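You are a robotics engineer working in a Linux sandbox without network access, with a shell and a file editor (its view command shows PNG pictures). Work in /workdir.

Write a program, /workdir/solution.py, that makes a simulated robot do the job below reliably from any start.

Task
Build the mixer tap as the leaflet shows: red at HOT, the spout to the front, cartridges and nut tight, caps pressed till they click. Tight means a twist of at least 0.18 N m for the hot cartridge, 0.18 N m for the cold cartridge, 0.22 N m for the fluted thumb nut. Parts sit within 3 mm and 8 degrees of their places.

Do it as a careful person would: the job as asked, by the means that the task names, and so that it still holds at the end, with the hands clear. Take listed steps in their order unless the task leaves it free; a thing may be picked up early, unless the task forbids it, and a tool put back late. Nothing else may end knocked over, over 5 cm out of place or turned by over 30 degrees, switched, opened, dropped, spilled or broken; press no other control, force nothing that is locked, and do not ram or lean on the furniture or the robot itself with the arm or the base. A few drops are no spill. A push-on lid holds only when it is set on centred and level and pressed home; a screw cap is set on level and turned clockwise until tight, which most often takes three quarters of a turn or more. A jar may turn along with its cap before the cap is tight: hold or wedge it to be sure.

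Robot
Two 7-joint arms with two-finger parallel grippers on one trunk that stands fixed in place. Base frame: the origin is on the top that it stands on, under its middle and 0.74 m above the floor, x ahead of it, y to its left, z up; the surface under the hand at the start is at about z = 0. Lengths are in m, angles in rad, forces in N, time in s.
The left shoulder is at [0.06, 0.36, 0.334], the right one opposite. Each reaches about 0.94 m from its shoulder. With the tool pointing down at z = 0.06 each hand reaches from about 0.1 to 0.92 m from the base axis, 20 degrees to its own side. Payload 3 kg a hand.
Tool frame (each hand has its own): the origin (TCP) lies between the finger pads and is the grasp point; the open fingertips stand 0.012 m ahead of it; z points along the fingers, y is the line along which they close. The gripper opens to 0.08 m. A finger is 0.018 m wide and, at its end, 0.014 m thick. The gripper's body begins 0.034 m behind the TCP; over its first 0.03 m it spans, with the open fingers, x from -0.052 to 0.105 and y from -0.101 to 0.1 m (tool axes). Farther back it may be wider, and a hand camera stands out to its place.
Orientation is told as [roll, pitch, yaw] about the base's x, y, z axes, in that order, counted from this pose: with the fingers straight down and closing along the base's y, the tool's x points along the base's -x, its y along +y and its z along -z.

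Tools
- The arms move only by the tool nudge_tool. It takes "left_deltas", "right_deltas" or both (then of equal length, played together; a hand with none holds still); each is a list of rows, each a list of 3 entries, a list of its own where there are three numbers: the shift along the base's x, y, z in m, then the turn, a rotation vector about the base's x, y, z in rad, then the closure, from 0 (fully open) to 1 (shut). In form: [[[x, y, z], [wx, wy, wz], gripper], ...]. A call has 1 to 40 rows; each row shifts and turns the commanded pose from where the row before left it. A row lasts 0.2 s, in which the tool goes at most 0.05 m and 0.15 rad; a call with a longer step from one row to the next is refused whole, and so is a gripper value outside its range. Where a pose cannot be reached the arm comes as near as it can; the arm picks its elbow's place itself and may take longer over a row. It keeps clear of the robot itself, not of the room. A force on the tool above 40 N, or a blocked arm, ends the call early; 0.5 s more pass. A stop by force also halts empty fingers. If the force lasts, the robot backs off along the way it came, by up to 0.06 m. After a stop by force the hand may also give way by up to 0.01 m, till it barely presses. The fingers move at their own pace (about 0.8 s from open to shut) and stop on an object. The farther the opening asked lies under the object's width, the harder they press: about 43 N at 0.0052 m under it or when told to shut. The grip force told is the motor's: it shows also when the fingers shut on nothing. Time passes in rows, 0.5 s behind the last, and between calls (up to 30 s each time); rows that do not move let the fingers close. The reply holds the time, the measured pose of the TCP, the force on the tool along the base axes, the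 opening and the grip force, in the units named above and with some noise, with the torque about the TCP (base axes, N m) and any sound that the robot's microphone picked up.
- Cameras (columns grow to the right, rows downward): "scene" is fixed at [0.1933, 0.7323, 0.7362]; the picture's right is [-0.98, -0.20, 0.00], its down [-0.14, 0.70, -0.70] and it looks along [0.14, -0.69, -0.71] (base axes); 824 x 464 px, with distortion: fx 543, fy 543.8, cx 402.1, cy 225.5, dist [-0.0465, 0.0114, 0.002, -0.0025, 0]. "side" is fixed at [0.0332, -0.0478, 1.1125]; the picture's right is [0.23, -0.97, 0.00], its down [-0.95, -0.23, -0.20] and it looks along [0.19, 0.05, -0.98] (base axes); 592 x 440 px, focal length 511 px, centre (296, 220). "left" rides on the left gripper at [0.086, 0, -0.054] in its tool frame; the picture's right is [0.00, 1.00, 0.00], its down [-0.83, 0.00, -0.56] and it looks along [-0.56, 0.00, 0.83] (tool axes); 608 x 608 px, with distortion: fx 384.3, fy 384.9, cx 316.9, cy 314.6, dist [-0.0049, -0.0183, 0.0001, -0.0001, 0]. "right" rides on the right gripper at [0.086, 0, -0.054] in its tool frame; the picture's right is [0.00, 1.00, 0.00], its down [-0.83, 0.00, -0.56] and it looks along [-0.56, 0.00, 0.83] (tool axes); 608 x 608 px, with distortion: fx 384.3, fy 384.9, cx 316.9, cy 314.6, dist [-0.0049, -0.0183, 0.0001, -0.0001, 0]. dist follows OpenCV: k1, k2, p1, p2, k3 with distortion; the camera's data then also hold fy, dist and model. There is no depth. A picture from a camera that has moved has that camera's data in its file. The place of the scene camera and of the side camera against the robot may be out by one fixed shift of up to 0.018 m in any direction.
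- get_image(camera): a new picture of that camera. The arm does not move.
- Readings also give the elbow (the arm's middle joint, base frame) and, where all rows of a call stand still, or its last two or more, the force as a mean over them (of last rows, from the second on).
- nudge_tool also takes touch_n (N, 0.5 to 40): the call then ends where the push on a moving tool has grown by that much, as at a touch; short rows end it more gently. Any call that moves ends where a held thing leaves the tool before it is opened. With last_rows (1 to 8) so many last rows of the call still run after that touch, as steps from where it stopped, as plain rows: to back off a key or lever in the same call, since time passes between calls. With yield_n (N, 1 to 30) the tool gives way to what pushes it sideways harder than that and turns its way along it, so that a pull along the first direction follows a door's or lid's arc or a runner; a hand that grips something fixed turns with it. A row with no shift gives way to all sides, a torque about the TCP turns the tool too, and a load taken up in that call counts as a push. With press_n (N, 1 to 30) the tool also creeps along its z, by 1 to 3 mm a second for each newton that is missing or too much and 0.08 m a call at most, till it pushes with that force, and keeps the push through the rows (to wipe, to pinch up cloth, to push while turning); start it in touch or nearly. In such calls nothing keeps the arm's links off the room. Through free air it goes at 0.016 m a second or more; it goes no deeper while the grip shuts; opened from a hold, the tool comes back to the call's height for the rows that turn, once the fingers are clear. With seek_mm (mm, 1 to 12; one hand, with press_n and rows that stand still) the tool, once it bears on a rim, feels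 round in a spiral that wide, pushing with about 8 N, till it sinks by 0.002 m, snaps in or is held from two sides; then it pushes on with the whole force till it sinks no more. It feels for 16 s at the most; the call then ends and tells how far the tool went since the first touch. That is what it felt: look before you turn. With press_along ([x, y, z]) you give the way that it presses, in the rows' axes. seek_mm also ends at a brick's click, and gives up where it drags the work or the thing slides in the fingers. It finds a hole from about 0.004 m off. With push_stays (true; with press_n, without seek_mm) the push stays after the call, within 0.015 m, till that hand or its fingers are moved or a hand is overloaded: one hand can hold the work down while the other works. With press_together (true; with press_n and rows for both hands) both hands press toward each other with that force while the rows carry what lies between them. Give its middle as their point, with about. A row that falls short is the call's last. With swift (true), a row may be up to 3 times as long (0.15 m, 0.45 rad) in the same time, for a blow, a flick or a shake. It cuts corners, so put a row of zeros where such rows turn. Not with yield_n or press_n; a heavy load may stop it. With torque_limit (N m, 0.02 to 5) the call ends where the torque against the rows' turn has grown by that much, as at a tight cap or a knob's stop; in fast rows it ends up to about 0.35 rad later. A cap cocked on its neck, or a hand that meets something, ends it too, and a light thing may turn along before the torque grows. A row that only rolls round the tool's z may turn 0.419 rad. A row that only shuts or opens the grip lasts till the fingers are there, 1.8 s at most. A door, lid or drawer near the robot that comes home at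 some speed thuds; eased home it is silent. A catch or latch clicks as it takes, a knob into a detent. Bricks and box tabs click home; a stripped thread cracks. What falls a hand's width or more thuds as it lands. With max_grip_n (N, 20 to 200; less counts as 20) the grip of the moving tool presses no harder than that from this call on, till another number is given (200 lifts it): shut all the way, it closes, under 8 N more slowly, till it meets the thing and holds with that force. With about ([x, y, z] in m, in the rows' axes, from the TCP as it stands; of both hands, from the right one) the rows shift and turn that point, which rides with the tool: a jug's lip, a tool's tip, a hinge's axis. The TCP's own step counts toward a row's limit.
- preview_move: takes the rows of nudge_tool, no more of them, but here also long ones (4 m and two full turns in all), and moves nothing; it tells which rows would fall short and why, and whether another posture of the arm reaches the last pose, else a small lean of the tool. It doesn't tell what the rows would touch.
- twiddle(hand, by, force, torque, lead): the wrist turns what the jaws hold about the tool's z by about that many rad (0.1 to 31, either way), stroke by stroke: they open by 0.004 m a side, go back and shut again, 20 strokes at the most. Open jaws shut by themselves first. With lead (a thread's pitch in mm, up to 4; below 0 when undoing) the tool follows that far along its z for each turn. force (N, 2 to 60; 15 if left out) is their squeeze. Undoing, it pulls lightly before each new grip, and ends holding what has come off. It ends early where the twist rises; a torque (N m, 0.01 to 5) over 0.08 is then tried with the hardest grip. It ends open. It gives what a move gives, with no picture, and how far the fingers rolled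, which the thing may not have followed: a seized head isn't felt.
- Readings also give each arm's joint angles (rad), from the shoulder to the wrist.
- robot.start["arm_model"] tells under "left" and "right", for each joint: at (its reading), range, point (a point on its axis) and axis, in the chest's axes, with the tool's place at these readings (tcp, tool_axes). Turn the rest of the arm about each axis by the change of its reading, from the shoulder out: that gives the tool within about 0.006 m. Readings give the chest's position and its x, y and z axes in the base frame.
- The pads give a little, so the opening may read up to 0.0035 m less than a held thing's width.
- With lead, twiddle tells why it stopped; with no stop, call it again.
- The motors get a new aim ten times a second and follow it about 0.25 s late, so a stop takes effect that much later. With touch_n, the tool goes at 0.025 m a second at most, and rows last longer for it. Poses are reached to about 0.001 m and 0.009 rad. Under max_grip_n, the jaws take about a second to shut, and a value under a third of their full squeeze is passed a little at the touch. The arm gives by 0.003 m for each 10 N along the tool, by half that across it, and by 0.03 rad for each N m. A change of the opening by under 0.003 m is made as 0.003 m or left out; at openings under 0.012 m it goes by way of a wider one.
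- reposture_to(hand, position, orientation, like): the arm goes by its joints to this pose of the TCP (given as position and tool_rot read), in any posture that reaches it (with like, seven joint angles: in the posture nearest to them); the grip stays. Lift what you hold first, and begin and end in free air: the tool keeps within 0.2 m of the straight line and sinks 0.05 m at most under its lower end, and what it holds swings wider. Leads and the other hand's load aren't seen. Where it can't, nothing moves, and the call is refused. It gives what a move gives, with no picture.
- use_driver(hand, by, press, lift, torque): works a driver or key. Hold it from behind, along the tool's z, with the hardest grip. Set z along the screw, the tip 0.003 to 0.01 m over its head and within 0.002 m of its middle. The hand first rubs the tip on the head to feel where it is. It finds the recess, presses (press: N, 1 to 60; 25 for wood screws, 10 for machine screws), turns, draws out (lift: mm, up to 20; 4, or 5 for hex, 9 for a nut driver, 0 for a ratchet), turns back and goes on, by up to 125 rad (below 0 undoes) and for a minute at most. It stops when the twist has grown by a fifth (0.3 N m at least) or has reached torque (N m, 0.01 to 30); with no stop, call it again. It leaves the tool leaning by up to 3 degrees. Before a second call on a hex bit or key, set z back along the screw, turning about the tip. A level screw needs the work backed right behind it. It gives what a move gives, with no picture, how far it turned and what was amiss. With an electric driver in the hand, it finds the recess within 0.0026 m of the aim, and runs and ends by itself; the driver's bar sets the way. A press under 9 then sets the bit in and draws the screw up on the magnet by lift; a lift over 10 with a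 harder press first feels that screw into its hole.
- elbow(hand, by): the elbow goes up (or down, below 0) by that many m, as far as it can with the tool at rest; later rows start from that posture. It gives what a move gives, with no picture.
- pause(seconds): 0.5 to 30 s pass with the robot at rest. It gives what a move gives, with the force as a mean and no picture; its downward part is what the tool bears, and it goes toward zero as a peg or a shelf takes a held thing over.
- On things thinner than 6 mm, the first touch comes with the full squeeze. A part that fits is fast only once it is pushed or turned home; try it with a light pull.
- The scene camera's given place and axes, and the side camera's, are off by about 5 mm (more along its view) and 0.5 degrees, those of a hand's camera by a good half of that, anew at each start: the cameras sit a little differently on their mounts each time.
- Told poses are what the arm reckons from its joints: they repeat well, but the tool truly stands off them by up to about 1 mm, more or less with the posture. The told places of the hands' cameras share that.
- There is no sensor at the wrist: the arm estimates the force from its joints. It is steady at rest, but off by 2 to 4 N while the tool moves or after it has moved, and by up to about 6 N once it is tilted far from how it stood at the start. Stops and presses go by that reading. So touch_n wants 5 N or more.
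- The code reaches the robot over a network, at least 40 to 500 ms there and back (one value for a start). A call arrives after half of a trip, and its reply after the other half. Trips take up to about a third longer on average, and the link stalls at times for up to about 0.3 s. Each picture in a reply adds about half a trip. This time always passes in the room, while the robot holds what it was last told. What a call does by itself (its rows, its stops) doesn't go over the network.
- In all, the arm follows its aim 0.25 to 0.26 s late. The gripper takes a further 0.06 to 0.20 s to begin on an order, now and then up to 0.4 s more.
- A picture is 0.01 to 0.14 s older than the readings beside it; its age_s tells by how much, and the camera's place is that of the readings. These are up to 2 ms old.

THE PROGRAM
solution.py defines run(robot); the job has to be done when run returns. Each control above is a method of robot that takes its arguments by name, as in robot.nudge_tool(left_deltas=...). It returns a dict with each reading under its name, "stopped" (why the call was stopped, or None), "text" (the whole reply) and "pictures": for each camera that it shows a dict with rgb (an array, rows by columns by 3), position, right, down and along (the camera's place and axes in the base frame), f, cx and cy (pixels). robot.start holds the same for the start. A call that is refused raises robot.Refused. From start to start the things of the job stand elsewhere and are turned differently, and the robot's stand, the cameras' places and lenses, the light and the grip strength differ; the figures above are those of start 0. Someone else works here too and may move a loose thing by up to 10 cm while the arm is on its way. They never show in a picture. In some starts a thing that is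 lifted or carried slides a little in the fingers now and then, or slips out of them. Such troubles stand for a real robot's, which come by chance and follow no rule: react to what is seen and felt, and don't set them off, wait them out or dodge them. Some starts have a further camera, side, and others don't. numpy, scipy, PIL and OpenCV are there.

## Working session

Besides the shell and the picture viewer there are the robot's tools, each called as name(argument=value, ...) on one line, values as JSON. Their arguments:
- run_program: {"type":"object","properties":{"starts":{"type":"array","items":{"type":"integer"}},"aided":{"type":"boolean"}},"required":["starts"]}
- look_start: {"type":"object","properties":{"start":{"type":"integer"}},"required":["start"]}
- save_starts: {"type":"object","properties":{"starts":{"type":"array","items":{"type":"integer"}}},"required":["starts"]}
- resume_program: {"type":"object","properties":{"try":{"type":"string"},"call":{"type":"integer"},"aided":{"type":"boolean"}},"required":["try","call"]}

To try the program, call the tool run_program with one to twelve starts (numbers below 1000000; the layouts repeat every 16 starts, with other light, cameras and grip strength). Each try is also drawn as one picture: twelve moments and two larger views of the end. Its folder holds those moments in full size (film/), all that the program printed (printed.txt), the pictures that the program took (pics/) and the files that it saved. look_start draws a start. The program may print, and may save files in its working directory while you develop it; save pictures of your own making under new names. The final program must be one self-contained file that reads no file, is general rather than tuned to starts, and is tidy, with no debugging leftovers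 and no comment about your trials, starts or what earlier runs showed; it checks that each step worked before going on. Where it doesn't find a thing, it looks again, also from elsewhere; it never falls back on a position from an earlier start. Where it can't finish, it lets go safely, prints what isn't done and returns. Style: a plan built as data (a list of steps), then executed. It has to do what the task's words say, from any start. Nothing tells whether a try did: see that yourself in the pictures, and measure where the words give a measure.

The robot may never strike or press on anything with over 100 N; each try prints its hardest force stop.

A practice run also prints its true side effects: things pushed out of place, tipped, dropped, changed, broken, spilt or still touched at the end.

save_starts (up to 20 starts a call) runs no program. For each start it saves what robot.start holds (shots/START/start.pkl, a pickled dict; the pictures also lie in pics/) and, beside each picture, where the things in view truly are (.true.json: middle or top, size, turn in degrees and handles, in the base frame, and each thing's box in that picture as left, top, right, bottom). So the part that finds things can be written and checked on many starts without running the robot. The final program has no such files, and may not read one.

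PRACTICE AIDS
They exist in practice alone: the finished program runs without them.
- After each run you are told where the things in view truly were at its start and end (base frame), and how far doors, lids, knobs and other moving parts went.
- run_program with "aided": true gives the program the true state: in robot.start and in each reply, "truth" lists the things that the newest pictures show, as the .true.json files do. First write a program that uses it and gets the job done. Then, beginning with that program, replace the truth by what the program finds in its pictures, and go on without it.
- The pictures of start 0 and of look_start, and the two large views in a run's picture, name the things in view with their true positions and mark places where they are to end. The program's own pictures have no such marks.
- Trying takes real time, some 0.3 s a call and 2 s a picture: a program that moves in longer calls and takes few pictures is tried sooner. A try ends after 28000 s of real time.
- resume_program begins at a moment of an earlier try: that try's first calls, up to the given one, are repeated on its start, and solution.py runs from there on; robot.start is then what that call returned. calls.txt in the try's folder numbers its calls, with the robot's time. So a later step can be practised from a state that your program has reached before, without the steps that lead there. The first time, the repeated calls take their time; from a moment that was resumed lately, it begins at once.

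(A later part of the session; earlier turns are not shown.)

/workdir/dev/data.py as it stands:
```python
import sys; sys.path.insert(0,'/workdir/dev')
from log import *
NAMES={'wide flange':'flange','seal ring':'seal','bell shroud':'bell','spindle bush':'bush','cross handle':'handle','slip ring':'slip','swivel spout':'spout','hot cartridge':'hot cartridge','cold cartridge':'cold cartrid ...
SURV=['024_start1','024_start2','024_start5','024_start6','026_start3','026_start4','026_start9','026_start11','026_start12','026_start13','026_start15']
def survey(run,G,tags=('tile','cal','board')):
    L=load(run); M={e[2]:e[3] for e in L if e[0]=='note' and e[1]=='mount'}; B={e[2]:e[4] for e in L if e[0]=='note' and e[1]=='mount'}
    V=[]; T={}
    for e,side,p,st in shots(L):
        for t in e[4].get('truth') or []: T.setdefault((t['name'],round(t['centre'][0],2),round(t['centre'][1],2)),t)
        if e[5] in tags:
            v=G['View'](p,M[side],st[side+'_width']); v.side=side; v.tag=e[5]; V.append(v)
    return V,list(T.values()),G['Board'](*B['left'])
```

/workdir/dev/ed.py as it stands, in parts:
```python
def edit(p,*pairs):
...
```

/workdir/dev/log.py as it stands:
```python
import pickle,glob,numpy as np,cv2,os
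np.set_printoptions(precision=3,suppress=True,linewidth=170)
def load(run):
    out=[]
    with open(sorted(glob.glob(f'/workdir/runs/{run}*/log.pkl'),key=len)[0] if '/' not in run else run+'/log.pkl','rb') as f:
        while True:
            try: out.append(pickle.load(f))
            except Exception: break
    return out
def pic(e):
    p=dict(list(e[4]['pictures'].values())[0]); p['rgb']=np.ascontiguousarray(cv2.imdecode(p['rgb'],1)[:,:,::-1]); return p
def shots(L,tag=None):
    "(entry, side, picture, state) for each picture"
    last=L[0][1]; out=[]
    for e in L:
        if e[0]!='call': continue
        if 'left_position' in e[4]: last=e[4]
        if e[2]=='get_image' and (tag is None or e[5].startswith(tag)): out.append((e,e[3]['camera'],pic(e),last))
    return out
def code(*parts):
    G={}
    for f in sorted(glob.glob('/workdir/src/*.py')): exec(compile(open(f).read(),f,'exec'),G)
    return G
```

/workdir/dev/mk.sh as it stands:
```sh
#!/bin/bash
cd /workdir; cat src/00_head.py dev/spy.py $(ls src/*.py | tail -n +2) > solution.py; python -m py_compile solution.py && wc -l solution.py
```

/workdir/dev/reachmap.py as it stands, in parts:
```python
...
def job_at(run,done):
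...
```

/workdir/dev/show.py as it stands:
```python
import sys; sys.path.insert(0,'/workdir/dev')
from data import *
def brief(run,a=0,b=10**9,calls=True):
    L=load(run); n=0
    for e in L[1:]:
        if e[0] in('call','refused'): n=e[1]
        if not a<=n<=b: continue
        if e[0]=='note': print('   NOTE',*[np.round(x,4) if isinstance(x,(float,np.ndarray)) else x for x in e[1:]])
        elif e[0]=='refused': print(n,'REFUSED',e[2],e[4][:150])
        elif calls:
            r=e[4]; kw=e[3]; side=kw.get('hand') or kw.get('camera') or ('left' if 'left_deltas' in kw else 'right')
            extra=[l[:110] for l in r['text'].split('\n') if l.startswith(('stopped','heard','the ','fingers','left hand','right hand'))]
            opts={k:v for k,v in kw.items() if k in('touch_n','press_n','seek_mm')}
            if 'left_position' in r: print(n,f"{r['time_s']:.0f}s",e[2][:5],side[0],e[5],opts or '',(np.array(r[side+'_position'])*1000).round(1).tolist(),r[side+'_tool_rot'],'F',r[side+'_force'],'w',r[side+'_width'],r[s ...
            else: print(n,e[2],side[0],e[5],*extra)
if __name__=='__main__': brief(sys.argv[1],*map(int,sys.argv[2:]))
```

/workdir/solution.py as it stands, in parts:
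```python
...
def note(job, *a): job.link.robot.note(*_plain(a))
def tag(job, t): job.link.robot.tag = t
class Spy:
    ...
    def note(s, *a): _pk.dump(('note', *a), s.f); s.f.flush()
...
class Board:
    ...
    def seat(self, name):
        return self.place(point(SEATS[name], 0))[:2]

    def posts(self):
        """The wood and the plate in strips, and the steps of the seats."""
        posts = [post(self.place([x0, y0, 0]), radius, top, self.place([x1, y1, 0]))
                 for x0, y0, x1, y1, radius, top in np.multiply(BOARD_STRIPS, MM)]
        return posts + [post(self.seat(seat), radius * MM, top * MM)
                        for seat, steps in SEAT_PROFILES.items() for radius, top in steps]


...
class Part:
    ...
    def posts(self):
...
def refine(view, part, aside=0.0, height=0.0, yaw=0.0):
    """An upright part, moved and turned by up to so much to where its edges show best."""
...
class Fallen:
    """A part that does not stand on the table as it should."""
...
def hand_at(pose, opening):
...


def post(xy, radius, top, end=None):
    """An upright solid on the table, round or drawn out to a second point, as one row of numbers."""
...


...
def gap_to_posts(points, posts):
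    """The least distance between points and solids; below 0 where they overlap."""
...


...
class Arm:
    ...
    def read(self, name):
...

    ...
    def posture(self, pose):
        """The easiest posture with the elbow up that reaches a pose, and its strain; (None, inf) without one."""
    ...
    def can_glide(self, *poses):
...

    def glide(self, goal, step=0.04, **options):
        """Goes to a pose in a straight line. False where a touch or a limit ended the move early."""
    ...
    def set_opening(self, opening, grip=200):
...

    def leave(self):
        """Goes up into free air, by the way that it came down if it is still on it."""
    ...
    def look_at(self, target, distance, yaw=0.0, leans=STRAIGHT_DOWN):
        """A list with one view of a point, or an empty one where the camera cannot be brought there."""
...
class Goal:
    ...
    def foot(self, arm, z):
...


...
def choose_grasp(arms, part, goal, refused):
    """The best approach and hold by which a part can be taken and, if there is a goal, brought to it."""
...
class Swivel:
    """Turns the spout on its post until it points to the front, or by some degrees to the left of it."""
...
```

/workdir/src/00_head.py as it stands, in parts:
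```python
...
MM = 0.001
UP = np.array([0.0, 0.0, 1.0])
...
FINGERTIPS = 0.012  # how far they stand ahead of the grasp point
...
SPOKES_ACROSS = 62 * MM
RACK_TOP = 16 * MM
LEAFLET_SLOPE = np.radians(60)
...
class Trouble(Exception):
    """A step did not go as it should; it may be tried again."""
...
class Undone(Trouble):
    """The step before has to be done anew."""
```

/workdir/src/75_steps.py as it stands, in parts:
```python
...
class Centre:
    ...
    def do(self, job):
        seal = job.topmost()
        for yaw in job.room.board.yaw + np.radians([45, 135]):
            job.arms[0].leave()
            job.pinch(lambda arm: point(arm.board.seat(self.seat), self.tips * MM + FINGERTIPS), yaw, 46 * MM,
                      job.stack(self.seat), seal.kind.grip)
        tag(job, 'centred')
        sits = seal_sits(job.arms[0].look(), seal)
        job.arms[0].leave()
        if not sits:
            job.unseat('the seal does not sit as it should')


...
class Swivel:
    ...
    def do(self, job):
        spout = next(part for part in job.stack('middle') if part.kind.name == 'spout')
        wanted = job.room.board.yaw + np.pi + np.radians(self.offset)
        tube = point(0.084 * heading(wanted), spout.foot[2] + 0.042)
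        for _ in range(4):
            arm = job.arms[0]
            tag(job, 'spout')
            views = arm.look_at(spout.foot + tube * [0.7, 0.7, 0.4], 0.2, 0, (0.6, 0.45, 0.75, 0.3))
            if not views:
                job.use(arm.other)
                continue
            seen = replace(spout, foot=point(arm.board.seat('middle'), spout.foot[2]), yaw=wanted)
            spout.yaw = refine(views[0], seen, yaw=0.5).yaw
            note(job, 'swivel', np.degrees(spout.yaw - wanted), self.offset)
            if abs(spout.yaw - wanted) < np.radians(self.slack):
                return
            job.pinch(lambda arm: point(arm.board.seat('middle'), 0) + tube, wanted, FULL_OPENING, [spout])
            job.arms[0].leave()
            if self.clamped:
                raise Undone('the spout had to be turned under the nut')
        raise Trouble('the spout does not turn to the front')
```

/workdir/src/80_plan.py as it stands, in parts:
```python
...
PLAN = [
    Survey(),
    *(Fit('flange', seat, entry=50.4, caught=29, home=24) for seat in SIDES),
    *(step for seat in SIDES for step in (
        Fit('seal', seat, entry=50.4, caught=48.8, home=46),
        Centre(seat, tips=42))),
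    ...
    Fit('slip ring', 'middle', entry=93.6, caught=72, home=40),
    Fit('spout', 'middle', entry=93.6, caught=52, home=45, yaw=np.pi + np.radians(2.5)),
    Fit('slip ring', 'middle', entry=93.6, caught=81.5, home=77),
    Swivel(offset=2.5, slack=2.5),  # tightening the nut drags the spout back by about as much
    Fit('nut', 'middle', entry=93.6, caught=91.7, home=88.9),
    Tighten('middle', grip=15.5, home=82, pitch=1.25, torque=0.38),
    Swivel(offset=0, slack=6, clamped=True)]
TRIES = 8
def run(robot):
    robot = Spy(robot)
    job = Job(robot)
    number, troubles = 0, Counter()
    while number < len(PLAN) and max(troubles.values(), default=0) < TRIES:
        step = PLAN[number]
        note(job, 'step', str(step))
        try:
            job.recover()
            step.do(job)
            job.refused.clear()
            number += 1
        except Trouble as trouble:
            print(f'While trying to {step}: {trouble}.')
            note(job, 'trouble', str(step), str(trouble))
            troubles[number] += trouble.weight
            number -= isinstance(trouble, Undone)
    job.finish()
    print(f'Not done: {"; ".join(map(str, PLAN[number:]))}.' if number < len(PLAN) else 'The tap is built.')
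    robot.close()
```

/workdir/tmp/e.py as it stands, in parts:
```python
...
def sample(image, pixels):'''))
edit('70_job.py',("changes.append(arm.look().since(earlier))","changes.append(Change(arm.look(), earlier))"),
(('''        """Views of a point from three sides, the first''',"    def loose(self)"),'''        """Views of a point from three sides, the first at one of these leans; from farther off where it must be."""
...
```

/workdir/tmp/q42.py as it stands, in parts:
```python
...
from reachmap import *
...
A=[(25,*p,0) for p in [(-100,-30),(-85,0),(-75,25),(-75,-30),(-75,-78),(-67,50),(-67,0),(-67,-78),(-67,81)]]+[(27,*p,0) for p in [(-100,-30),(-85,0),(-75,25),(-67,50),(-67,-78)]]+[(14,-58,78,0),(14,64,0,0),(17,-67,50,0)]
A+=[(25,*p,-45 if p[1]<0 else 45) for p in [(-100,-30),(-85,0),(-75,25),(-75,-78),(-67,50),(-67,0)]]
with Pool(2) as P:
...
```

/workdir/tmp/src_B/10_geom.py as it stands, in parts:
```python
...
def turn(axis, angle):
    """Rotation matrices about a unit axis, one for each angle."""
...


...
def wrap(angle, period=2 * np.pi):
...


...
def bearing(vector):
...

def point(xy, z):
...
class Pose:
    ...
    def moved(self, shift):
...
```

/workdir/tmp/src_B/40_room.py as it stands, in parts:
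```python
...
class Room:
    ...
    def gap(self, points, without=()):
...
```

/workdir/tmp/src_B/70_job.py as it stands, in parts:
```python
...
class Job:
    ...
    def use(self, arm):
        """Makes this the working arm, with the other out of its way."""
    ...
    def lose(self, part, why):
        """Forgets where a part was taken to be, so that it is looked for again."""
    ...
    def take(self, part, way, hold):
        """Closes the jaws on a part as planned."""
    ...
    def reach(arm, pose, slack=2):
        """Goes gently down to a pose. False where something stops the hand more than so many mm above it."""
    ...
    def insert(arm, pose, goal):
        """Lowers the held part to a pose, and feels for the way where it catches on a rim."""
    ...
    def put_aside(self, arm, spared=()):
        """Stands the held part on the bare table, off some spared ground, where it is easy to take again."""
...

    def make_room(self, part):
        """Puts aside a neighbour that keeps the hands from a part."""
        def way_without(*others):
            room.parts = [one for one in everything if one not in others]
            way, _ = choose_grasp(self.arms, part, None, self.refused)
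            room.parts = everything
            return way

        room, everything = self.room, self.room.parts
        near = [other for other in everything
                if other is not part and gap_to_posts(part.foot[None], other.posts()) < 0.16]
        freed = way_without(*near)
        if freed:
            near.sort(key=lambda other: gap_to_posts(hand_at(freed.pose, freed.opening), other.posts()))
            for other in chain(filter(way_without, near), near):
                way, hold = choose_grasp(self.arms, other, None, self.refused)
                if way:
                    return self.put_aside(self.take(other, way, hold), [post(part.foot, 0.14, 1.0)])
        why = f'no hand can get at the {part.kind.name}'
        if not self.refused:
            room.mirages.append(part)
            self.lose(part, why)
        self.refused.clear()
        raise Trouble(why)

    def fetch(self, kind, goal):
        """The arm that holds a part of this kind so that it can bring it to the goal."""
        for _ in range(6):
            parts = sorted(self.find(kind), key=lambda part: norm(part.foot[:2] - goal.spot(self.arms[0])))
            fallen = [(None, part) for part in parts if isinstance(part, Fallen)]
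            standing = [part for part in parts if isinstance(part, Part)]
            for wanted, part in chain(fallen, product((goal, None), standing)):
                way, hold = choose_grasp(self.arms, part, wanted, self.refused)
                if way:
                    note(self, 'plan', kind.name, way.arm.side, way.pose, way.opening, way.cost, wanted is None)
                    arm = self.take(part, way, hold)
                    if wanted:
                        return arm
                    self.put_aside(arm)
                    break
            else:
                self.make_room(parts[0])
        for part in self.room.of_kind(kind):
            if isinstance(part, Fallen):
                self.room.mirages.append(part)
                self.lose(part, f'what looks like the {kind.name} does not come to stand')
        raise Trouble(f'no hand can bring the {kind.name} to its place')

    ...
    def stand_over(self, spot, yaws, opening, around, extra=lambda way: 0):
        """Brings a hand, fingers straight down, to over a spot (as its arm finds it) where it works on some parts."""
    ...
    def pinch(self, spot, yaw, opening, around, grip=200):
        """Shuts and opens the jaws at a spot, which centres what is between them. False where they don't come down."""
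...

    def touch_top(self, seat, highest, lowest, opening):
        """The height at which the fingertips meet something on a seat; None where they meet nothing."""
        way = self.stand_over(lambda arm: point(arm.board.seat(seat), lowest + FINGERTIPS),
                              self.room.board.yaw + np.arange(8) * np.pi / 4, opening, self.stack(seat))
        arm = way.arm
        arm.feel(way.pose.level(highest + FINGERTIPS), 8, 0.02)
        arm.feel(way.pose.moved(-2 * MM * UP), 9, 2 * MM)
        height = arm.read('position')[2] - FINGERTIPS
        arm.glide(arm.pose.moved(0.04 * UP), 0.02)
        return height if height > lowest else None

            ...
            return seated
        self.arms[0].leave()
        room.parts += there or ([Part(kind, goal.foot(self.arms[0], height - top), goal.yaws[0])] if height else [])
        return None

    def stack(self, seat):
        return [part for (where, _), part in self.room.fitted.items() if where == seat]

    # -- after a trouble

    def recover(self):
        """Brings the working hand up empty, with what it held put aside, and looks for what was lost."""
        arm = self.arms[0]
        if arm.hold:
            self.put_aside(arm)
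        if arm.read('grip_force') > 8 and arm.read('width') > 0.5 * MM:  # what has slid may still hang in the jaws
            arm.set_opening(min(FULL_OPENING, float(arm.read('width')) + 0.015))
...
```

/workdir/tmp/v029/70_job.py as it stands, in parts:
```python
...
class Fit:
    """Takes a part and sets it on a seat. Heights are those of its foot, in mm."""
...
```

```bash
cd /workdir && python - <<'EOF'
import sys; sys.path.insert(0,'dev')
from ed import edit
edit('70_job.py',(('''    def make_room(self, part):''','''    def fetch(self'''),'''    def move_neighbour(self, part):
        """Puts aside a neighbour that keeps the hands from a part. False where that is of no help."""
        def way_without(*others):
            room.parts = [one for one in everything if one not in others]
            way, _ = choose_grasp(self.arms, part, None, self.refused)
            room.parts = everything
            return way

        room, everything = self.room, self.room.parts
        near = [other for other in everything
                if other is not part and gap_to_posts(part.foot[None], other.posts()) < 0.16]
        freed = near and way_without(*near)
        if freed:
            near.sort(key=lambda other: gap_to_posts(hand_at(freed.pose, freed.opening), other.posts()))
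            for other in chain(filter(way_without, near), near):
                way, hold = choose_grasp(self.arms, other, None, self.refused)
                if way:
                    self.put_aside(self.take(other, way, hold), [post(part.foot, 0.14, 1.0)])
                    return True
        return False

    def bring_out(self, part):
        """Puts aside a part from under the spout, which is turned away meanwhile. False where that is of no help."""
        spout = self.spout()
        if spout is None:
            return False
        former, front = spout.yaw, self.room.board.yaw + np.pi
        away = np.copysign(SPOUT_PLAY, wrap(front - bearing(part.foot - spout.foot)))
        for yaw in (front + away, front - away):
            spout.yaw = yaw
            way, hold = choose_grasp(self.arms, part, None, self.refused)
            spout.yaw = former
            if way:
                self.swivel(yaw)
                self.put_aside(self.take(part, way, hold), [post(spout.foot, 0.2, 1.0)])
                self.swivel(former)
                return True
        return False

    def make_room(self, part):
        """Does the next thing that may let a hand get at a part."""
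        room, why = self.room, f'no hand can get at the {part.kind.name}'
        if self.move_neighbour(part) or self.bring_out(part):
            return
        if isinstance(part, Part):  # a fallen one may also be taken off its middle
            room.parts[room.parts.index(part)] = Fallen(part.kind, part.foot, turn(UP, part.yaw))
        elif self.refused:
            self.refused.clear()
            raise Trouble(why)
        else:
            room.mirages.append(part)
            self.lose(part, why)

'''),
('''    def touch_top(self''','''    def swivel(self, yaw):
        """Turns the spout on its post to this yaw, with its tube between the jaws."""
        def tube(arm, by=0.0):
            return point(arm.board.seat('middle'), spout.foot[2]) + turn(UP, spout.yaw + by) @ SPOUT_TUBE

        def arc(way):
            return [Pose(tube(way.arm, by), way.pose.yaw + by) for by in np.linspace(0, wrap(yaw - spout.yaw), 5)[1:]]

        spout = self.spout()
        way = self.stand_over(tube, [spout.yaw, spout.yaw + np.pi], 0.034, [spout],
                              lambda way: way.arm.posture(arc(way)[-1])[1])
        arm = way.arm
        tag(self, 'swivel')
        self.refused.append(way)
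        arm.glide(way.pose.moved(0.03 * UP), 0.02)
        if not arm.can_glide(way.pose, *arc(way)) or not self.reach(arm, way.pose):
            raise Trouble('the hand does not come down round the spout')
        self.refused.pop()
        arm.set_opening(0.019)
        for pose in arc(way):
            arm.glide(pose, 4 * MM)
        arm.set_opening(0.0, 20)
        arm.set_opening(way.opening)
        spout.yaw, arm.way = yaw, None
        arm.leave()

    def touch_top(self'''),
('''    # -- after a trouble''','''    def spout(self):
        """The spout, once it is on its post."""
        return next((part for part in self.stack('middle') if part.kind.nozzle), None)

    # -- after a trouble'''))
edit('75_steps.py',(('''        spout = next(part for part in job.stack('middle')''','''            if self.clamped:'''),'''        spout, wanted = job.spout(), job.room.board.yaw + np.pi + np.radians(self.offset)
        for _ in range(4):
            arm = job.arms[0]
            tag(job, 'spout')
            views = arm.look_at(spout.foot + turn(UP, spout.yaw) @ (0.7 * SPOUT_TUBE), 0.2, 0, (0.6, 0.45, 0.75, 0.3))
            if not views:
                job.use(arm.other)
                continue
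            seen = replace(spout, foot=point(arm.board.seat('middle'), spout.foot[2]))
            spout.yaw = refine(views[0], seen, yaw=0.5).yaw
            note(job, 'swivel', np.degrees(wrap(spout.yaw - wanted)), self.offset)
            if abs(wrap(spout.yaw - wanted)) < np.radians(self.slack):
                return
            job.swivel(wanted)
'''))
edit('00_head.py',("RACK_TOP =","SPOUT_TUBE = np.array([0.084, 0.0, 0.042])  # where the spout is taken to turn it, from its foot\nSPOUT_PLAY = 0.8  # how far it can be turned toward a handle\nRACK_TOP ="))
EOF
grep -n "pinch(" src/*.py; grep -n "^def wrap" -A4 src/10_geom.py;  grep -n "^def bearing" -A4 src/10_geom.py; export OMP_NUM_THREADS=1; python dev/show.py 060_start122 468 476 | cut -c1-160
bash dev/mk.sh; cat dev/resume.py >> solution.py; echo "resume(25,[303,51,0],None,'060_start122')" >> solution.py
```

```text
src/70_job.py:393:    def pinch(self, spot, yaw, opening, around, grip=200):
src/75_steps.py:54:            job.pinch(lambda arm: point(arm.board.seat(self.seat), self.tips * MM + FINGERTIPS), yaw, 46 * MM,
14:def wrap(angle, period=2 * np.pi):
15-    return (angle + period / 2) % period - period / 2
16-
17-
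18-def heading(angle):
35:def bearing(vector):
36-    return float(np.arctan2(vector[1], vector[0]))
37-
38-
39-def point(xy, z):
468 1004s nudge r carry spout  [368.7, -30.5, 131.9] [-0.002, 0.004, 0.829] F [0.0, 1.8, -1.0] w 0.0343 42.1
469 1011s nudge r insert spout {'touch_n': 6} [369.0, -30.4, 78.1] [-0.002, 0.003, 0.831] F [0.9, 0.8, -0.6] w 0.0343 42.0 stopped in row 28 (right hand): the f
   NOTE in spout 0.0451 0.045
470 1012s nudge r insert spout  [369.0, -30.3, 78.1] [-0.002, 0.003, 0.829] F [0.1, 0.1, 1.4] w 0.0445 0.0
471 1014s nudge r insert spout  [368.4, -30.3, 123.3] [-0.003, 0.002, 0.829] F [1.5, 2.0, -0.6] w 0.0445 0.1
472 get_image r done spout
473 1015s nudge r done spout  [368.6, -30.4, 132.6] [-0.002, 0.004, 0.831] F [0.4, 1.9, -1.4] w 0.0445 0.1
474 1016s nudge r done spout  [368.5, -30.5, 160.3] [-0.004, 0.002, 0.829] F [1.1, 1.3, -1.1] w 0.0445 0.1
   NOTE step set the slip ring on the middle seat
   NOTE trouble set the slip ring on the middle seat no hand can get at the slip ring
   NOTE step set the slip ring on the middle seat
475 1026s repos r tile  [399.0, -531.7, 653.6] [0.002, 0.0, -0.468] F [1.2, 2.8, 0.5] w 0.0445 0.0
476 1030s repos l tile  [317.0, 47.0, 270.2] [-0.004, 0.497, -0.309] F [0.0, 1.2, -0.8] w 0.0418 0.1
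2658 solution.py
```

resume_program(try="060_start122", call=474)

```text
start 122: the program ran to its end; ended at 1168 s after 99 calls; force stops 1, the hardest at 40 N; side effects: none; picture: runs/061_start122/film.png
truly, at the start (base frame, m): wide flange middle [0.229, 0.339, 0.005], turned 174.0 degrees; seal ring middle [0.317, 0.31, 0.027], turned -74.0 degrees; bell shroud middle [0.23, 0.2, 0.022], turned 17.0 degrees; spindle bush middle [0.219, -0.057, 0.006], turned 94.0 degrees; cross handle middle [0.152, 0.062, 0.007], turned -163.0 degrees; slip ring middle [0.347, 0.206, 0.027], turned -74.0 degrees; wide flange middle [0.226, -0.486, 0.005], turned -173.0 degrees; seal ring middle [0.244, -0.258, 0.027], turned -97.0 degrees; bell shroud middle [0.168, -0.169, 0.022], turned -162.0 degrees; spindle bush middle [0.455, -0.385, 0.006], turned 38.0 degrees; cross handle middle [0.45, -0.198, 0.007], turned 111.0 degrees; slip ring middle [0.232, -0.365, 0.027], turned -97.0 degrees; swivel spout middle [0.24, 0.067, 0.023], turned -1.0 degrees; hot cartridge middle [0.332, 0.258, 0.034], turned -74.0 degrees; index cap middle [0.409, 0.228, 0.006], turned -35.0 degrees; cold cartridge middle [0.238, -0.311, 0.034], turned -97.0 degrees
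truly, at the end (base frame, m): wide flange middle [0.369, 0.048, 0.029], turned -123.0 degrees; seal ring middle [0.37, 0.048, 0.049], turned -83.0 degrees; bell shroud middle [0.369, 0.048, 0.056], turned -3.0 degrees; cross handle middle [0.37, 0.048, 0.084], turned 180.0 degrees; slip ring middle [0.371, -0.03, 0.08], turned 78.0 degrees; wide flange middle [0.369, -0.108, 0.029], turned -153.0 degrees; seal ring middle [0.37, -0.108, 0.049], turned -142.0 degrees; bell shroud middle [0.37, -0.107, 0.056], turned 138.0 degrees; spindle bush middle [0.37, -0.108, 0.083], turned 61.0 degrees; cross handle middle [0.37, -0.109, 0.084], turned 91.0 degrees; slip ring middle [0.371, -0.03, 0.043], turned -114.0 degrees; swivel spout middle [0.334, -0.066, 0.066], turned -45.0 degrees; hot cartridge middle [0.37, 0.048, 0.069], turned -96.0 degrees; index cap middle [0.37, 0.048, 0.098], turned 24.0 degrees; cold cartridge middle [0.37, -0.108, 0.069], turned -115.0 degrees; index cap middle [0.37, -0.108, 0.098], turned -112.0 degrees
8 old views
While trying to set the slip ring on the middle seat: the slip ring lies otherwise than it seemed.
While trying to turn the spout to the front: no hand reaches the place.
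While trying to turn the spout to the front: no hand reaches the place.
While trying to turn the spout to the front: no hand reaches the place.
While trying to turn the spout to the front: no hand reaches the place.
While trying to turn the spout to the front: no hand reaches the place.
While trying to turn the spout to the front: no hand reaches the place.
While trying to turn the spout to the front: no hand reaches the place.
While trying to turn the spout to the front: no hand reaches the place.
Not done: turn the spout to the front; set the nut on the middle seat; tighten the part on the middle seat; turn the spout to the front.
real 101 cpu 15
```

```bash
cd /workdir && export OMP_NUM_THREADS=1; python dev/show.py 061_start122 45 80 | grep -v "get_image\|preview" | cut -c1-200; cat > tmp/q43.py <<'EOF'
import sys; sys.path.insert(0,'dev')
from reachmap import *
job=job_at('060_start122',26); sp=job.spout(); front=sp.yaw
for r in (0.084,0.092,0.1):
  for op in (0.034,0.026):
    out=[]
    for a in (0.6,0.7,0.75,0.8,0.85,0.9):
        sp.yaw=front+a; pose=Pose(sp.foot+turn(UP,sp.yaw)@[r,0,0.042],sp.yaw)
        out.append([round(job.room.gap(hand_at(replace(pose,yaw=sp.yaw+k*np.pi),op),[sp])*1e3,1) for k in (0,1)])
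    print(r,op,np.array(out).tolist())
EOF
python tmp/q43.py
```

```text
45 1090s repos r tile  [511.7, -154.9, 289.6] [0.002, 0.506, 0.426] F [-2.0, 2.4, 1.0] w 0.0445 0.1
   NOTE step set the slip ring on the middle seat
47 1101s nudge r tile  [511.6, -154.9, 289.5] [0.0, 0.504, 0.428] F [-1.8, 2.3, 0.9] w 0.0337 0.0
48 1103s repos r tile  [284.9, -33.9, 160.0] [0.002, -0.002, 0.044] F [0.2, 3.2, 1.3] w 0.0337 0.0
50 1104s nudge r swivel  [285.1, -33.6, 117.6] [0.0, 0.0, 0.045] F [-0.3, 2.0, -0.1] w 0.0337 0.1
52 1107s nudge r swivel {'touch_n': 6} [285.1, -33.9, 86.5] [0.0, 0.0, 0.045] F [-0.4, 2.8, 1.5] w 0.0337 0.0
53 1108s nudge r swivel  [285.1, -33.9, 86.5] [0.0, 0.0, 0.045] F [-0.4, 2.8, 1.5] w 0.0194 0.1
54 1109s nudge r swivel  [287.4, -49.7, 86.5] [0.003, -0.002, 0.23] F [0.6, 1.6, 0.3] w 0.0194 0.1
55 1111s nudge r swivel  [292.3, -64.1, 86.5] [0.003, 0.0, 0.422] F [-0.2, 2.8, 0.6] w 0.0194 0.4
56 1112s nudge r swivel  [299.7, -78.6, 86.2] [0.0, 0.0, 0.607] F [-0.2, 2.8, -0.5] w 0.0194 0.0
57 1114s nudge r swivel  [310.2, -90.2, 86.7] [0.002, 0.002, 0.796] F [-0.1, 2.1, 0.1] w 0.0194 0.0
58 1115s nudge r swivel  [310.5, -90.5, 86.7] [0.002, 0.002, 0.797] F [-0.3, 1.3, -0.1] w 0.0156 20.8
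59 1116s nudge r swivel  [310.5, -90.5, 86.6] [0.002, 0.002, 0.797] F [-0.6, 1.9, -0.2] w 0.0337 0.0
60 1117s nudge r swivel  [310.2, -90.0, 160.3] [0.002, 0.0, 0.797] F [0.7, 2.9, -0.8] w 0.0337 0.1
61 1118s nudge r swivel  [310.3, -90.0, 160.0] [0.002, 0.002, 0.797] F [0.5, 2.8, -0.7] w 0.0415 0.1
62 1121s repos r swivel  [297.4, 51.9, 159.8] [0.005, 0.918, 2.889] F [2.5, 1.7, 1.0] w 0.0415 0.1
64 1125s nudge r swivel {'touch_n': 8} [297.8, 52.0, 70.6] [0.002, 0.916, 2.883] F [-0.2, 1.5, 1.0] w 0.0415 0.0
   NOTE pre slip ring [0.301 0.051 0.   ] 0.0 [0.303 0.051 0.   ] 0.0 0.6015 0.96
   NOTE trouble set the slip ring on the middle seat the slip ring lies otherwise than it seemed
   NOTE step set the slip ring on the middle seat
66 1126s nudge r pre slip ring  [297.7, 52.1, 70.9] [0.0, 0.916, 2.883] F [-0.2, 1.5, 1.0] w 0.0415 0.1
67 1128s nudge r pre slip ring  [297.1, 52.1, 160.5] [0.0, 0.915, 2.883] F [0.9, 1.2, 0.1] w 0.0415 0.2
   NOTE plan slip ring right {'at': array([0.303, 0.051, 0.017]), 'yaw': np.float64(-3.141592653589793), 'lean': 0.65} 0.042 4.4724 False
68 1131s repos r pre slip ring  [302.8, 50.5, 160.3] [-0.005, 0.648, -3.14] F [2.0, 1.2, 0.3] w 0.0415 0.1
70 1136s nudge r pre slip ring {'touch_n': 8} [302.6, 50.4, 71.4] [-0.003, 0.649, 3.142] F [2.0, 2.0, 2.2] w 0.0415 0.0
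   NOTE pre slip ring [0.303 0.051 0.   ] 0.0 [0.303 0.051 0.   ] 0.0 0.5821 0.96
72 1137s nudge r pre slip ring  [302.9, 50.9, 46.9] [-0.004, 0.649, -3.142] F [1.1, 1.3, 0.6] w 0.0415 0.1
73 1139s nudge r pre slip ring {'touch_n': 6} [303.4, 50.5, 16.4] [-0.003, 0.649, 3.142] F [0.8, 1.2, 0.5] w 0.0415 0.0
74 1140s nudge r pre slip ring  [303.3, 50.4, 16.5] [-0.003, 0.649, 3.142] F [0.8, 1.3, 0.7] w 0.032 41.7
76 1146s nudge r carry slip ring  [369.3, -30.5, 116.1] [0.0, 0.649, 0.702] F [0.4, 3.0, 2.3] w 0.032 42.5
77 1150s nudge r insert slip ring {'touch_n': 6} [369.4, -30.2, 93.8] [0.0, 0.648, 0.695] F [-0.7, 2.2, 5.6] w 0.032 42.2
   NOTE in slip ring 0.0773 0.077
78 1151s nudge r insert slip ring  [369.7, -31.1, 92.6] [0.0, 0.648, 0.695] F [-1.8, 3.3, 2.4] w 0.0418 0.0
79 1152s nudge r insert slip ring  [369.1, -30.7, 133.7] [0.0, 0.648, 0.693] F [0.1, 1.4, 1.1] w 0.0418 0.1
0.084 0.034 [[8.1, 8.1], [4.3, 4.3], [0.3, 0.3], [-3.5, -3.5], [-4.9, -4.9], [-4.3, -4.3]]
0.084 0.026 [[9.8, 9.8], [7.6, 7.6], [4.2, 4.2], [0.5, 0.5], [-2.8, -2.8], [-3.8, -3.8]]
0.092 0.034 [[12.2, 12.2], [8.7, 8.7], [5.5, 5.5], [2.6, 2.6], [1.0, 1.0], [-0.4, -0.4]]
0.092 0.026 [[13.9, 13.9], [8.8, 8.8], [7.9, 7.9], [4.2, 4.2], [1.1, 1.1], [-0.3, -0.3]]
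0.1 0.034 [[18.8, 18.8], [14.3, 14.3], [12.7, 12.7], [10.5, 10.5], [9.0, 9.0], [7.6, 7.6]]
0.1 0.026 [[20.0, 20.0], [14.4, 14.4], [12.7, 12.7], [11.4, 11.4], [9.0, 9.0], [7.6, 7.6]]
```

```bash
cd /workdir && python - <<'EOF'
import sys; sys.path.insert(0,'dev')
from ed import edit
edit('00_head.py',("[0.084, 0.0, 0.042]","[0.092, 0.0, 0.042]"),("SPOUT_PLAY = 0.8 ","SPOUT_PLAY = 0.75 "))
edit('70_job.py',("np.pi], 0.034, [spout]","np.pi], 0.028, [spout]"),
 (('''    def pinch(self''','''    def swivel(self'''),''))
edit('75_steps.py',(('''            job.pinch(lambda''','''        tag(job, 'centred')'''),'''            way = job.stand_over(lambda arm: point(arm.board.seat(self.seat), self.tips * MM + FINGERTIPS),
                                 [yaw, yaw + np.pi], 46 * MM, job.stack(self.seat))
            arm = way.arm
            arm.glide(way.pose.moved(0.03 * UP), 0.02)
            if job.reach(arm, way.pose):
                arm.set_opening(0.0, seal.kind.grip)
                note(job, 'pinch', arm.read('width'))
                arm.set_opening(float(arm.read('width')) + 0.015)
            arm.glide(way.pose.moved(0.045 * UP), 0.02)
'''))
EOF
sed -i 's/-45 if p\[1\]<0 else 45/-45.5 if p[1]<0 else 40.5/; s/^A=\[.*/A=[(27,*p,-45.5 if p[1]<0 else 40.5) for p in [(-85,0),(-75,25),(-67,50),(-67,0),(-67,-78)]]/' tmp/q42.py; OMP_NUM_THREADS=1 timeout 560 python tmp/q42.py | sed 's/np.float64//g'
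bash dev/mk.sh; cat dev/resume.py >> solution.py; echo "resume(25,[303,51,0],None,'060_start122')" >> solution.py; cat dev/inject.py
```

```text
(27, -85, 0, 40.5) nut ('Part', 'right', (-3.63), 0.8, [-2.1, 1.1, 19.8], (0.6))
(27, -75, 25, 40.5) nut ('Part', 'right', (-3.37), 0.5, [0.0, 0.0, 19.8], (1.2))
(27, -67, 50, 40.5) nut ('Part', 'right', (-3.37), 0.92, [-4.0, 0.9, 19.4], (1.6))
(27, -67, 0, 40.5) nut ('Part', 'right', (-3.37), 0.8, [-2.3, 0.5, 19.8], (4.1))
(27, -67, -78, -45.5) nut ('Part', 'left', (-3.1), 0.65, [-0.1, -0.0, 20.0], (1.5))
(25, -100, -30, -45.5) slip ring ('Part', 'left', (0.3), 0, [0.0, 0.0, 13.8], (0.1))
(25, -85, 0, 40.5) slip ring ('Part', 'right', (-3.37), 0.65, [-0.1, 0.0, 16.8], (1.0))
(25, -75, 25, 40.5) slip ring ('Part', 'right', (-3.37), 0.65, [-0.1, 0.0, 16.8], (1.5))
(25, -75, -78, -45.5) slip ring ('Part', 'left', (-3.1), 0.65, [-0.1, -0.0, 16.8], (0.8))
(25, -67, 50, 40.5) slip ring ('Part', 'right', (-3.37), 0.92, [-4.0, 0.9, 16.2], (1.9))
(25, -67, 0, 40.5) slip ring ('Part', 'right', (-3.37), 0.92, [-4.0, 0.9, 16.2], (5.2))
2652 solution.py


class Butter(Spy):
    "Practice only: opens the jaws for a moment in the middle of some carries."
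    P = 0.3; KINDS = None
    def __init__(s, robot):
        super().__init__(robot); s.job = None; s.done = set()
        s.rng = np.random.default_rng(int(abs(robot.start['pictures']['scene']['position'][0]) * 1e7) % 100000)
    def nudge_tool(s, **kw):
        call = _Spy.__getattr__(s, 'nudge_tool')
        key = next(k for k in kw if k.endswith('_deltas')); rows = kw[key]; step = len(s.job.room.fitted)
        arm = s.job.arms[0]
        if s.tag.startswith('carry') and arm.hold and len(rows) > 5 and len(kw) == 1 and step not in s.done:
            s.done.add(step)
            if s.rng.random() < s.P and (not s.KINDS or arm.hold.kind.name in s.KINDS):
                k = int(s.rng.integers(1, len(rows) - 2))
                g = max(0.0, 1 - (float(arm.read('width')) + 0.008) / 0.08)
                call(**{key: (rows[:k] + [[r[0], r[1], g] for r in rows[k:k + 3]])[:40]})
                note(s.job, 'drop', arm.hold.kind.name, k, len(rows))
                print('dropped', arm.hold.kind.name, end='; ')
                return call(**{key: [arm.row()]})
        return call(**kw)


_Job = Job
def Job(robot):
    robot.job = _Job(robot)
    return robot.job
_Spy = Spy
def run(robot, _run=run):
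    global Spy
    Spy = lambda r: Butter(r)
    _run(robot)
```

resume_program(try="060_start122", call=474)

```text
start 122: the program ran to its end; ended at 1425 s after 160 calls; force stops 0; side effects: none; picture: runs/062_start122/film.png
truly, at the start (base frame, m): wide flange middle [0.229, 0.339, 0.005], turned 174.0 degrees; seal ring middle [0.317, 0.31, 0.027], turned -74.0 degrees; bell shroud middle [0.23, 0.2, 0.022], turned 17.0 degrees; spindle bush middle [0.219, -0.057, 0.006], turned 94.0 degrees; cross handle middle [0.152, 0.062, 0.007], turned -163.0 degrees; slip ring middle [0.347, 0.206, 0.027], turned -74.0 degrees; wide flange middle [0.226, -0.486, 0.005], turned -173.0 degrees; seal ring middle [0.244, -0.258, 0.027], turned -97.0 degrees; bell shroud middle [0.168, -0.169, 0.022], turned -162.0 degrees; spindle bush middle [0.455, -0.385, 0.006], turned 38.0 degrees; cross handle middle [0.45, -0.198, 0.007], turned 111.0 degrees; slip ring middle [0.232, -0.365, 0.027], turned -97.0 degrees; swivel spout middle [0.24, 0.067, 0.023], turned -1.0 degrees; hot cartridge middle [0.332, 0.258, 0.034], turned -74.0 degrees; index cap middle [0.409, 0.228, 0.006], turned -35.0 degrees; cold cartridge middle [0.238, -0.311, 0.034], turned -97.0 degrees
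truly, at the end (base frame, m): wide flange middle [0.369, 0.048, 0.029], turned -123.0 degrees; bell shroud middle [0.369, 0.048, 0.056], turned -3.0 degrees; cross handle middle [0.37, 0.048, 0.084], turned 180.0 degrees; slip ring middle [0.371, -0.03, 0.079], turned 8.0 degrees; wide flange middle [0.369, -0.108, 0.029], turned -153.0 degrees; bell shroud middle [0.37, -0.107, 0.056], turned 138.0 degrees; cross handle middle [0.37, -0.109, 0.084], turned 91.0 degrees; swivel spout middle [0.32, -0.03, 0.068], turned -91.0 degrees; index cap middle [0.37, 0.048, 0.098], turned 24.0 degrees; index cap middle [0.37, -0.108, 0.098], turned -112.0 degrees; fluted thumb nut middle [0.37, -0.03, 0.092], turned 25.0 degrees
8 old views
While trying to set the slip ring on the middle seat: the slip ring lies otherwise than it seemed.
The tap is built.
real 305 cpu 20
```

```bash
cd /workdir && python - <<'EOF'
import sys; sys.path.insert(0,'dev')
from ed import edit
edit('70_job.py',(('''    def bring_out(self''','''    def make_room(self'''),'''    def turn_spout_from(self, part):
        """Turns the spout away from over a part. False where that is of no help."""
        spout = self.spout()
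        if spout is None:
            return False
        former, front = spout.yaw, self.room.board.yaw + np.pi
        away = np.copysign(SPOUT_PLAY, wrap(front - bearing(part.foot - spout.foot)))
        for yaw in (front + away, front - away):
            spout.yaw = yaw
            way, _ = choose_grasp(self.arms, part, None, self.refused)
            spout.yaw = former
            if way:
                self.swivel(yaw)
                return True
        return False

'''),("self.bring_out(part)","self.turn_spout_from(part)"))
edit('80_plan.py',("""    Swivel(offset=2.5, slack=2.5),  # tightening the nut drags the spout back by about as much
    Fit('nut', 'middle', entry=93.6, caught=91.7, home=88.9),
""","""    Fit('nut', 'middle', entry=93.6, caught=91.7, home=88.9),
    Swivel(offset=3, slack=2),  # tightening the nut drags the spout back by about as much
"""),("np.radians(2.5))","np.radians(3))"),
("            number -= isinstance(trouble, Undone)\n","""            if isinstance(trouble, Undone):
                number = max(earlier for earlier in range(number) if not isinstance(PLAN[earlier], Swivel))
"""))
edit('00_head.py',("The step before has to be done anew.","The last step that set or tightened a part has to be done anew."))
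EOF
grep -n "Undone\|unseat" src/*.py | cut -c1-150
sed -i 's/k = int(s.rng.integers(1, len(rows) - 2))/k = int(s.rng.integers(max(1, int(s.LATE * (len(rows) - 3))), len(rows) - 2))/; s/P = 0.3; KINDS = None/P = 0.3; KINDS = None; LATE = 0/' dev/inject.py
bash dev/mk.sh; cat dev/inject.py >> solution.py; echo "Butter.P=0.3; Butter.LATE=0.45; Butter.KINDS=('bush','handle','slip ring','nut','red cap','blue cap')" >> solution.py
```

```text
src/00_head.py:74:class Undone(Trouble):
src/70_job.py:374:    def unseat(self, why):
src/70_job.py:377:        raise Undone(why)
src/75_steps.py:67:            job.unseat('the seal does not sit as it should')
src/75_steps.py:130:        job.unseat(f'the {part.kind.name} does not come tight')
src/75_steps.py:166:            job.unseat(f'the {part.kind.name} does not go home')
src/75_steps.py:196:                raise Undone('the spout had to be turned under the nut')
src/80_plan.py:47:            if isinstance(trouble, Undone):
2651 solution.py
```

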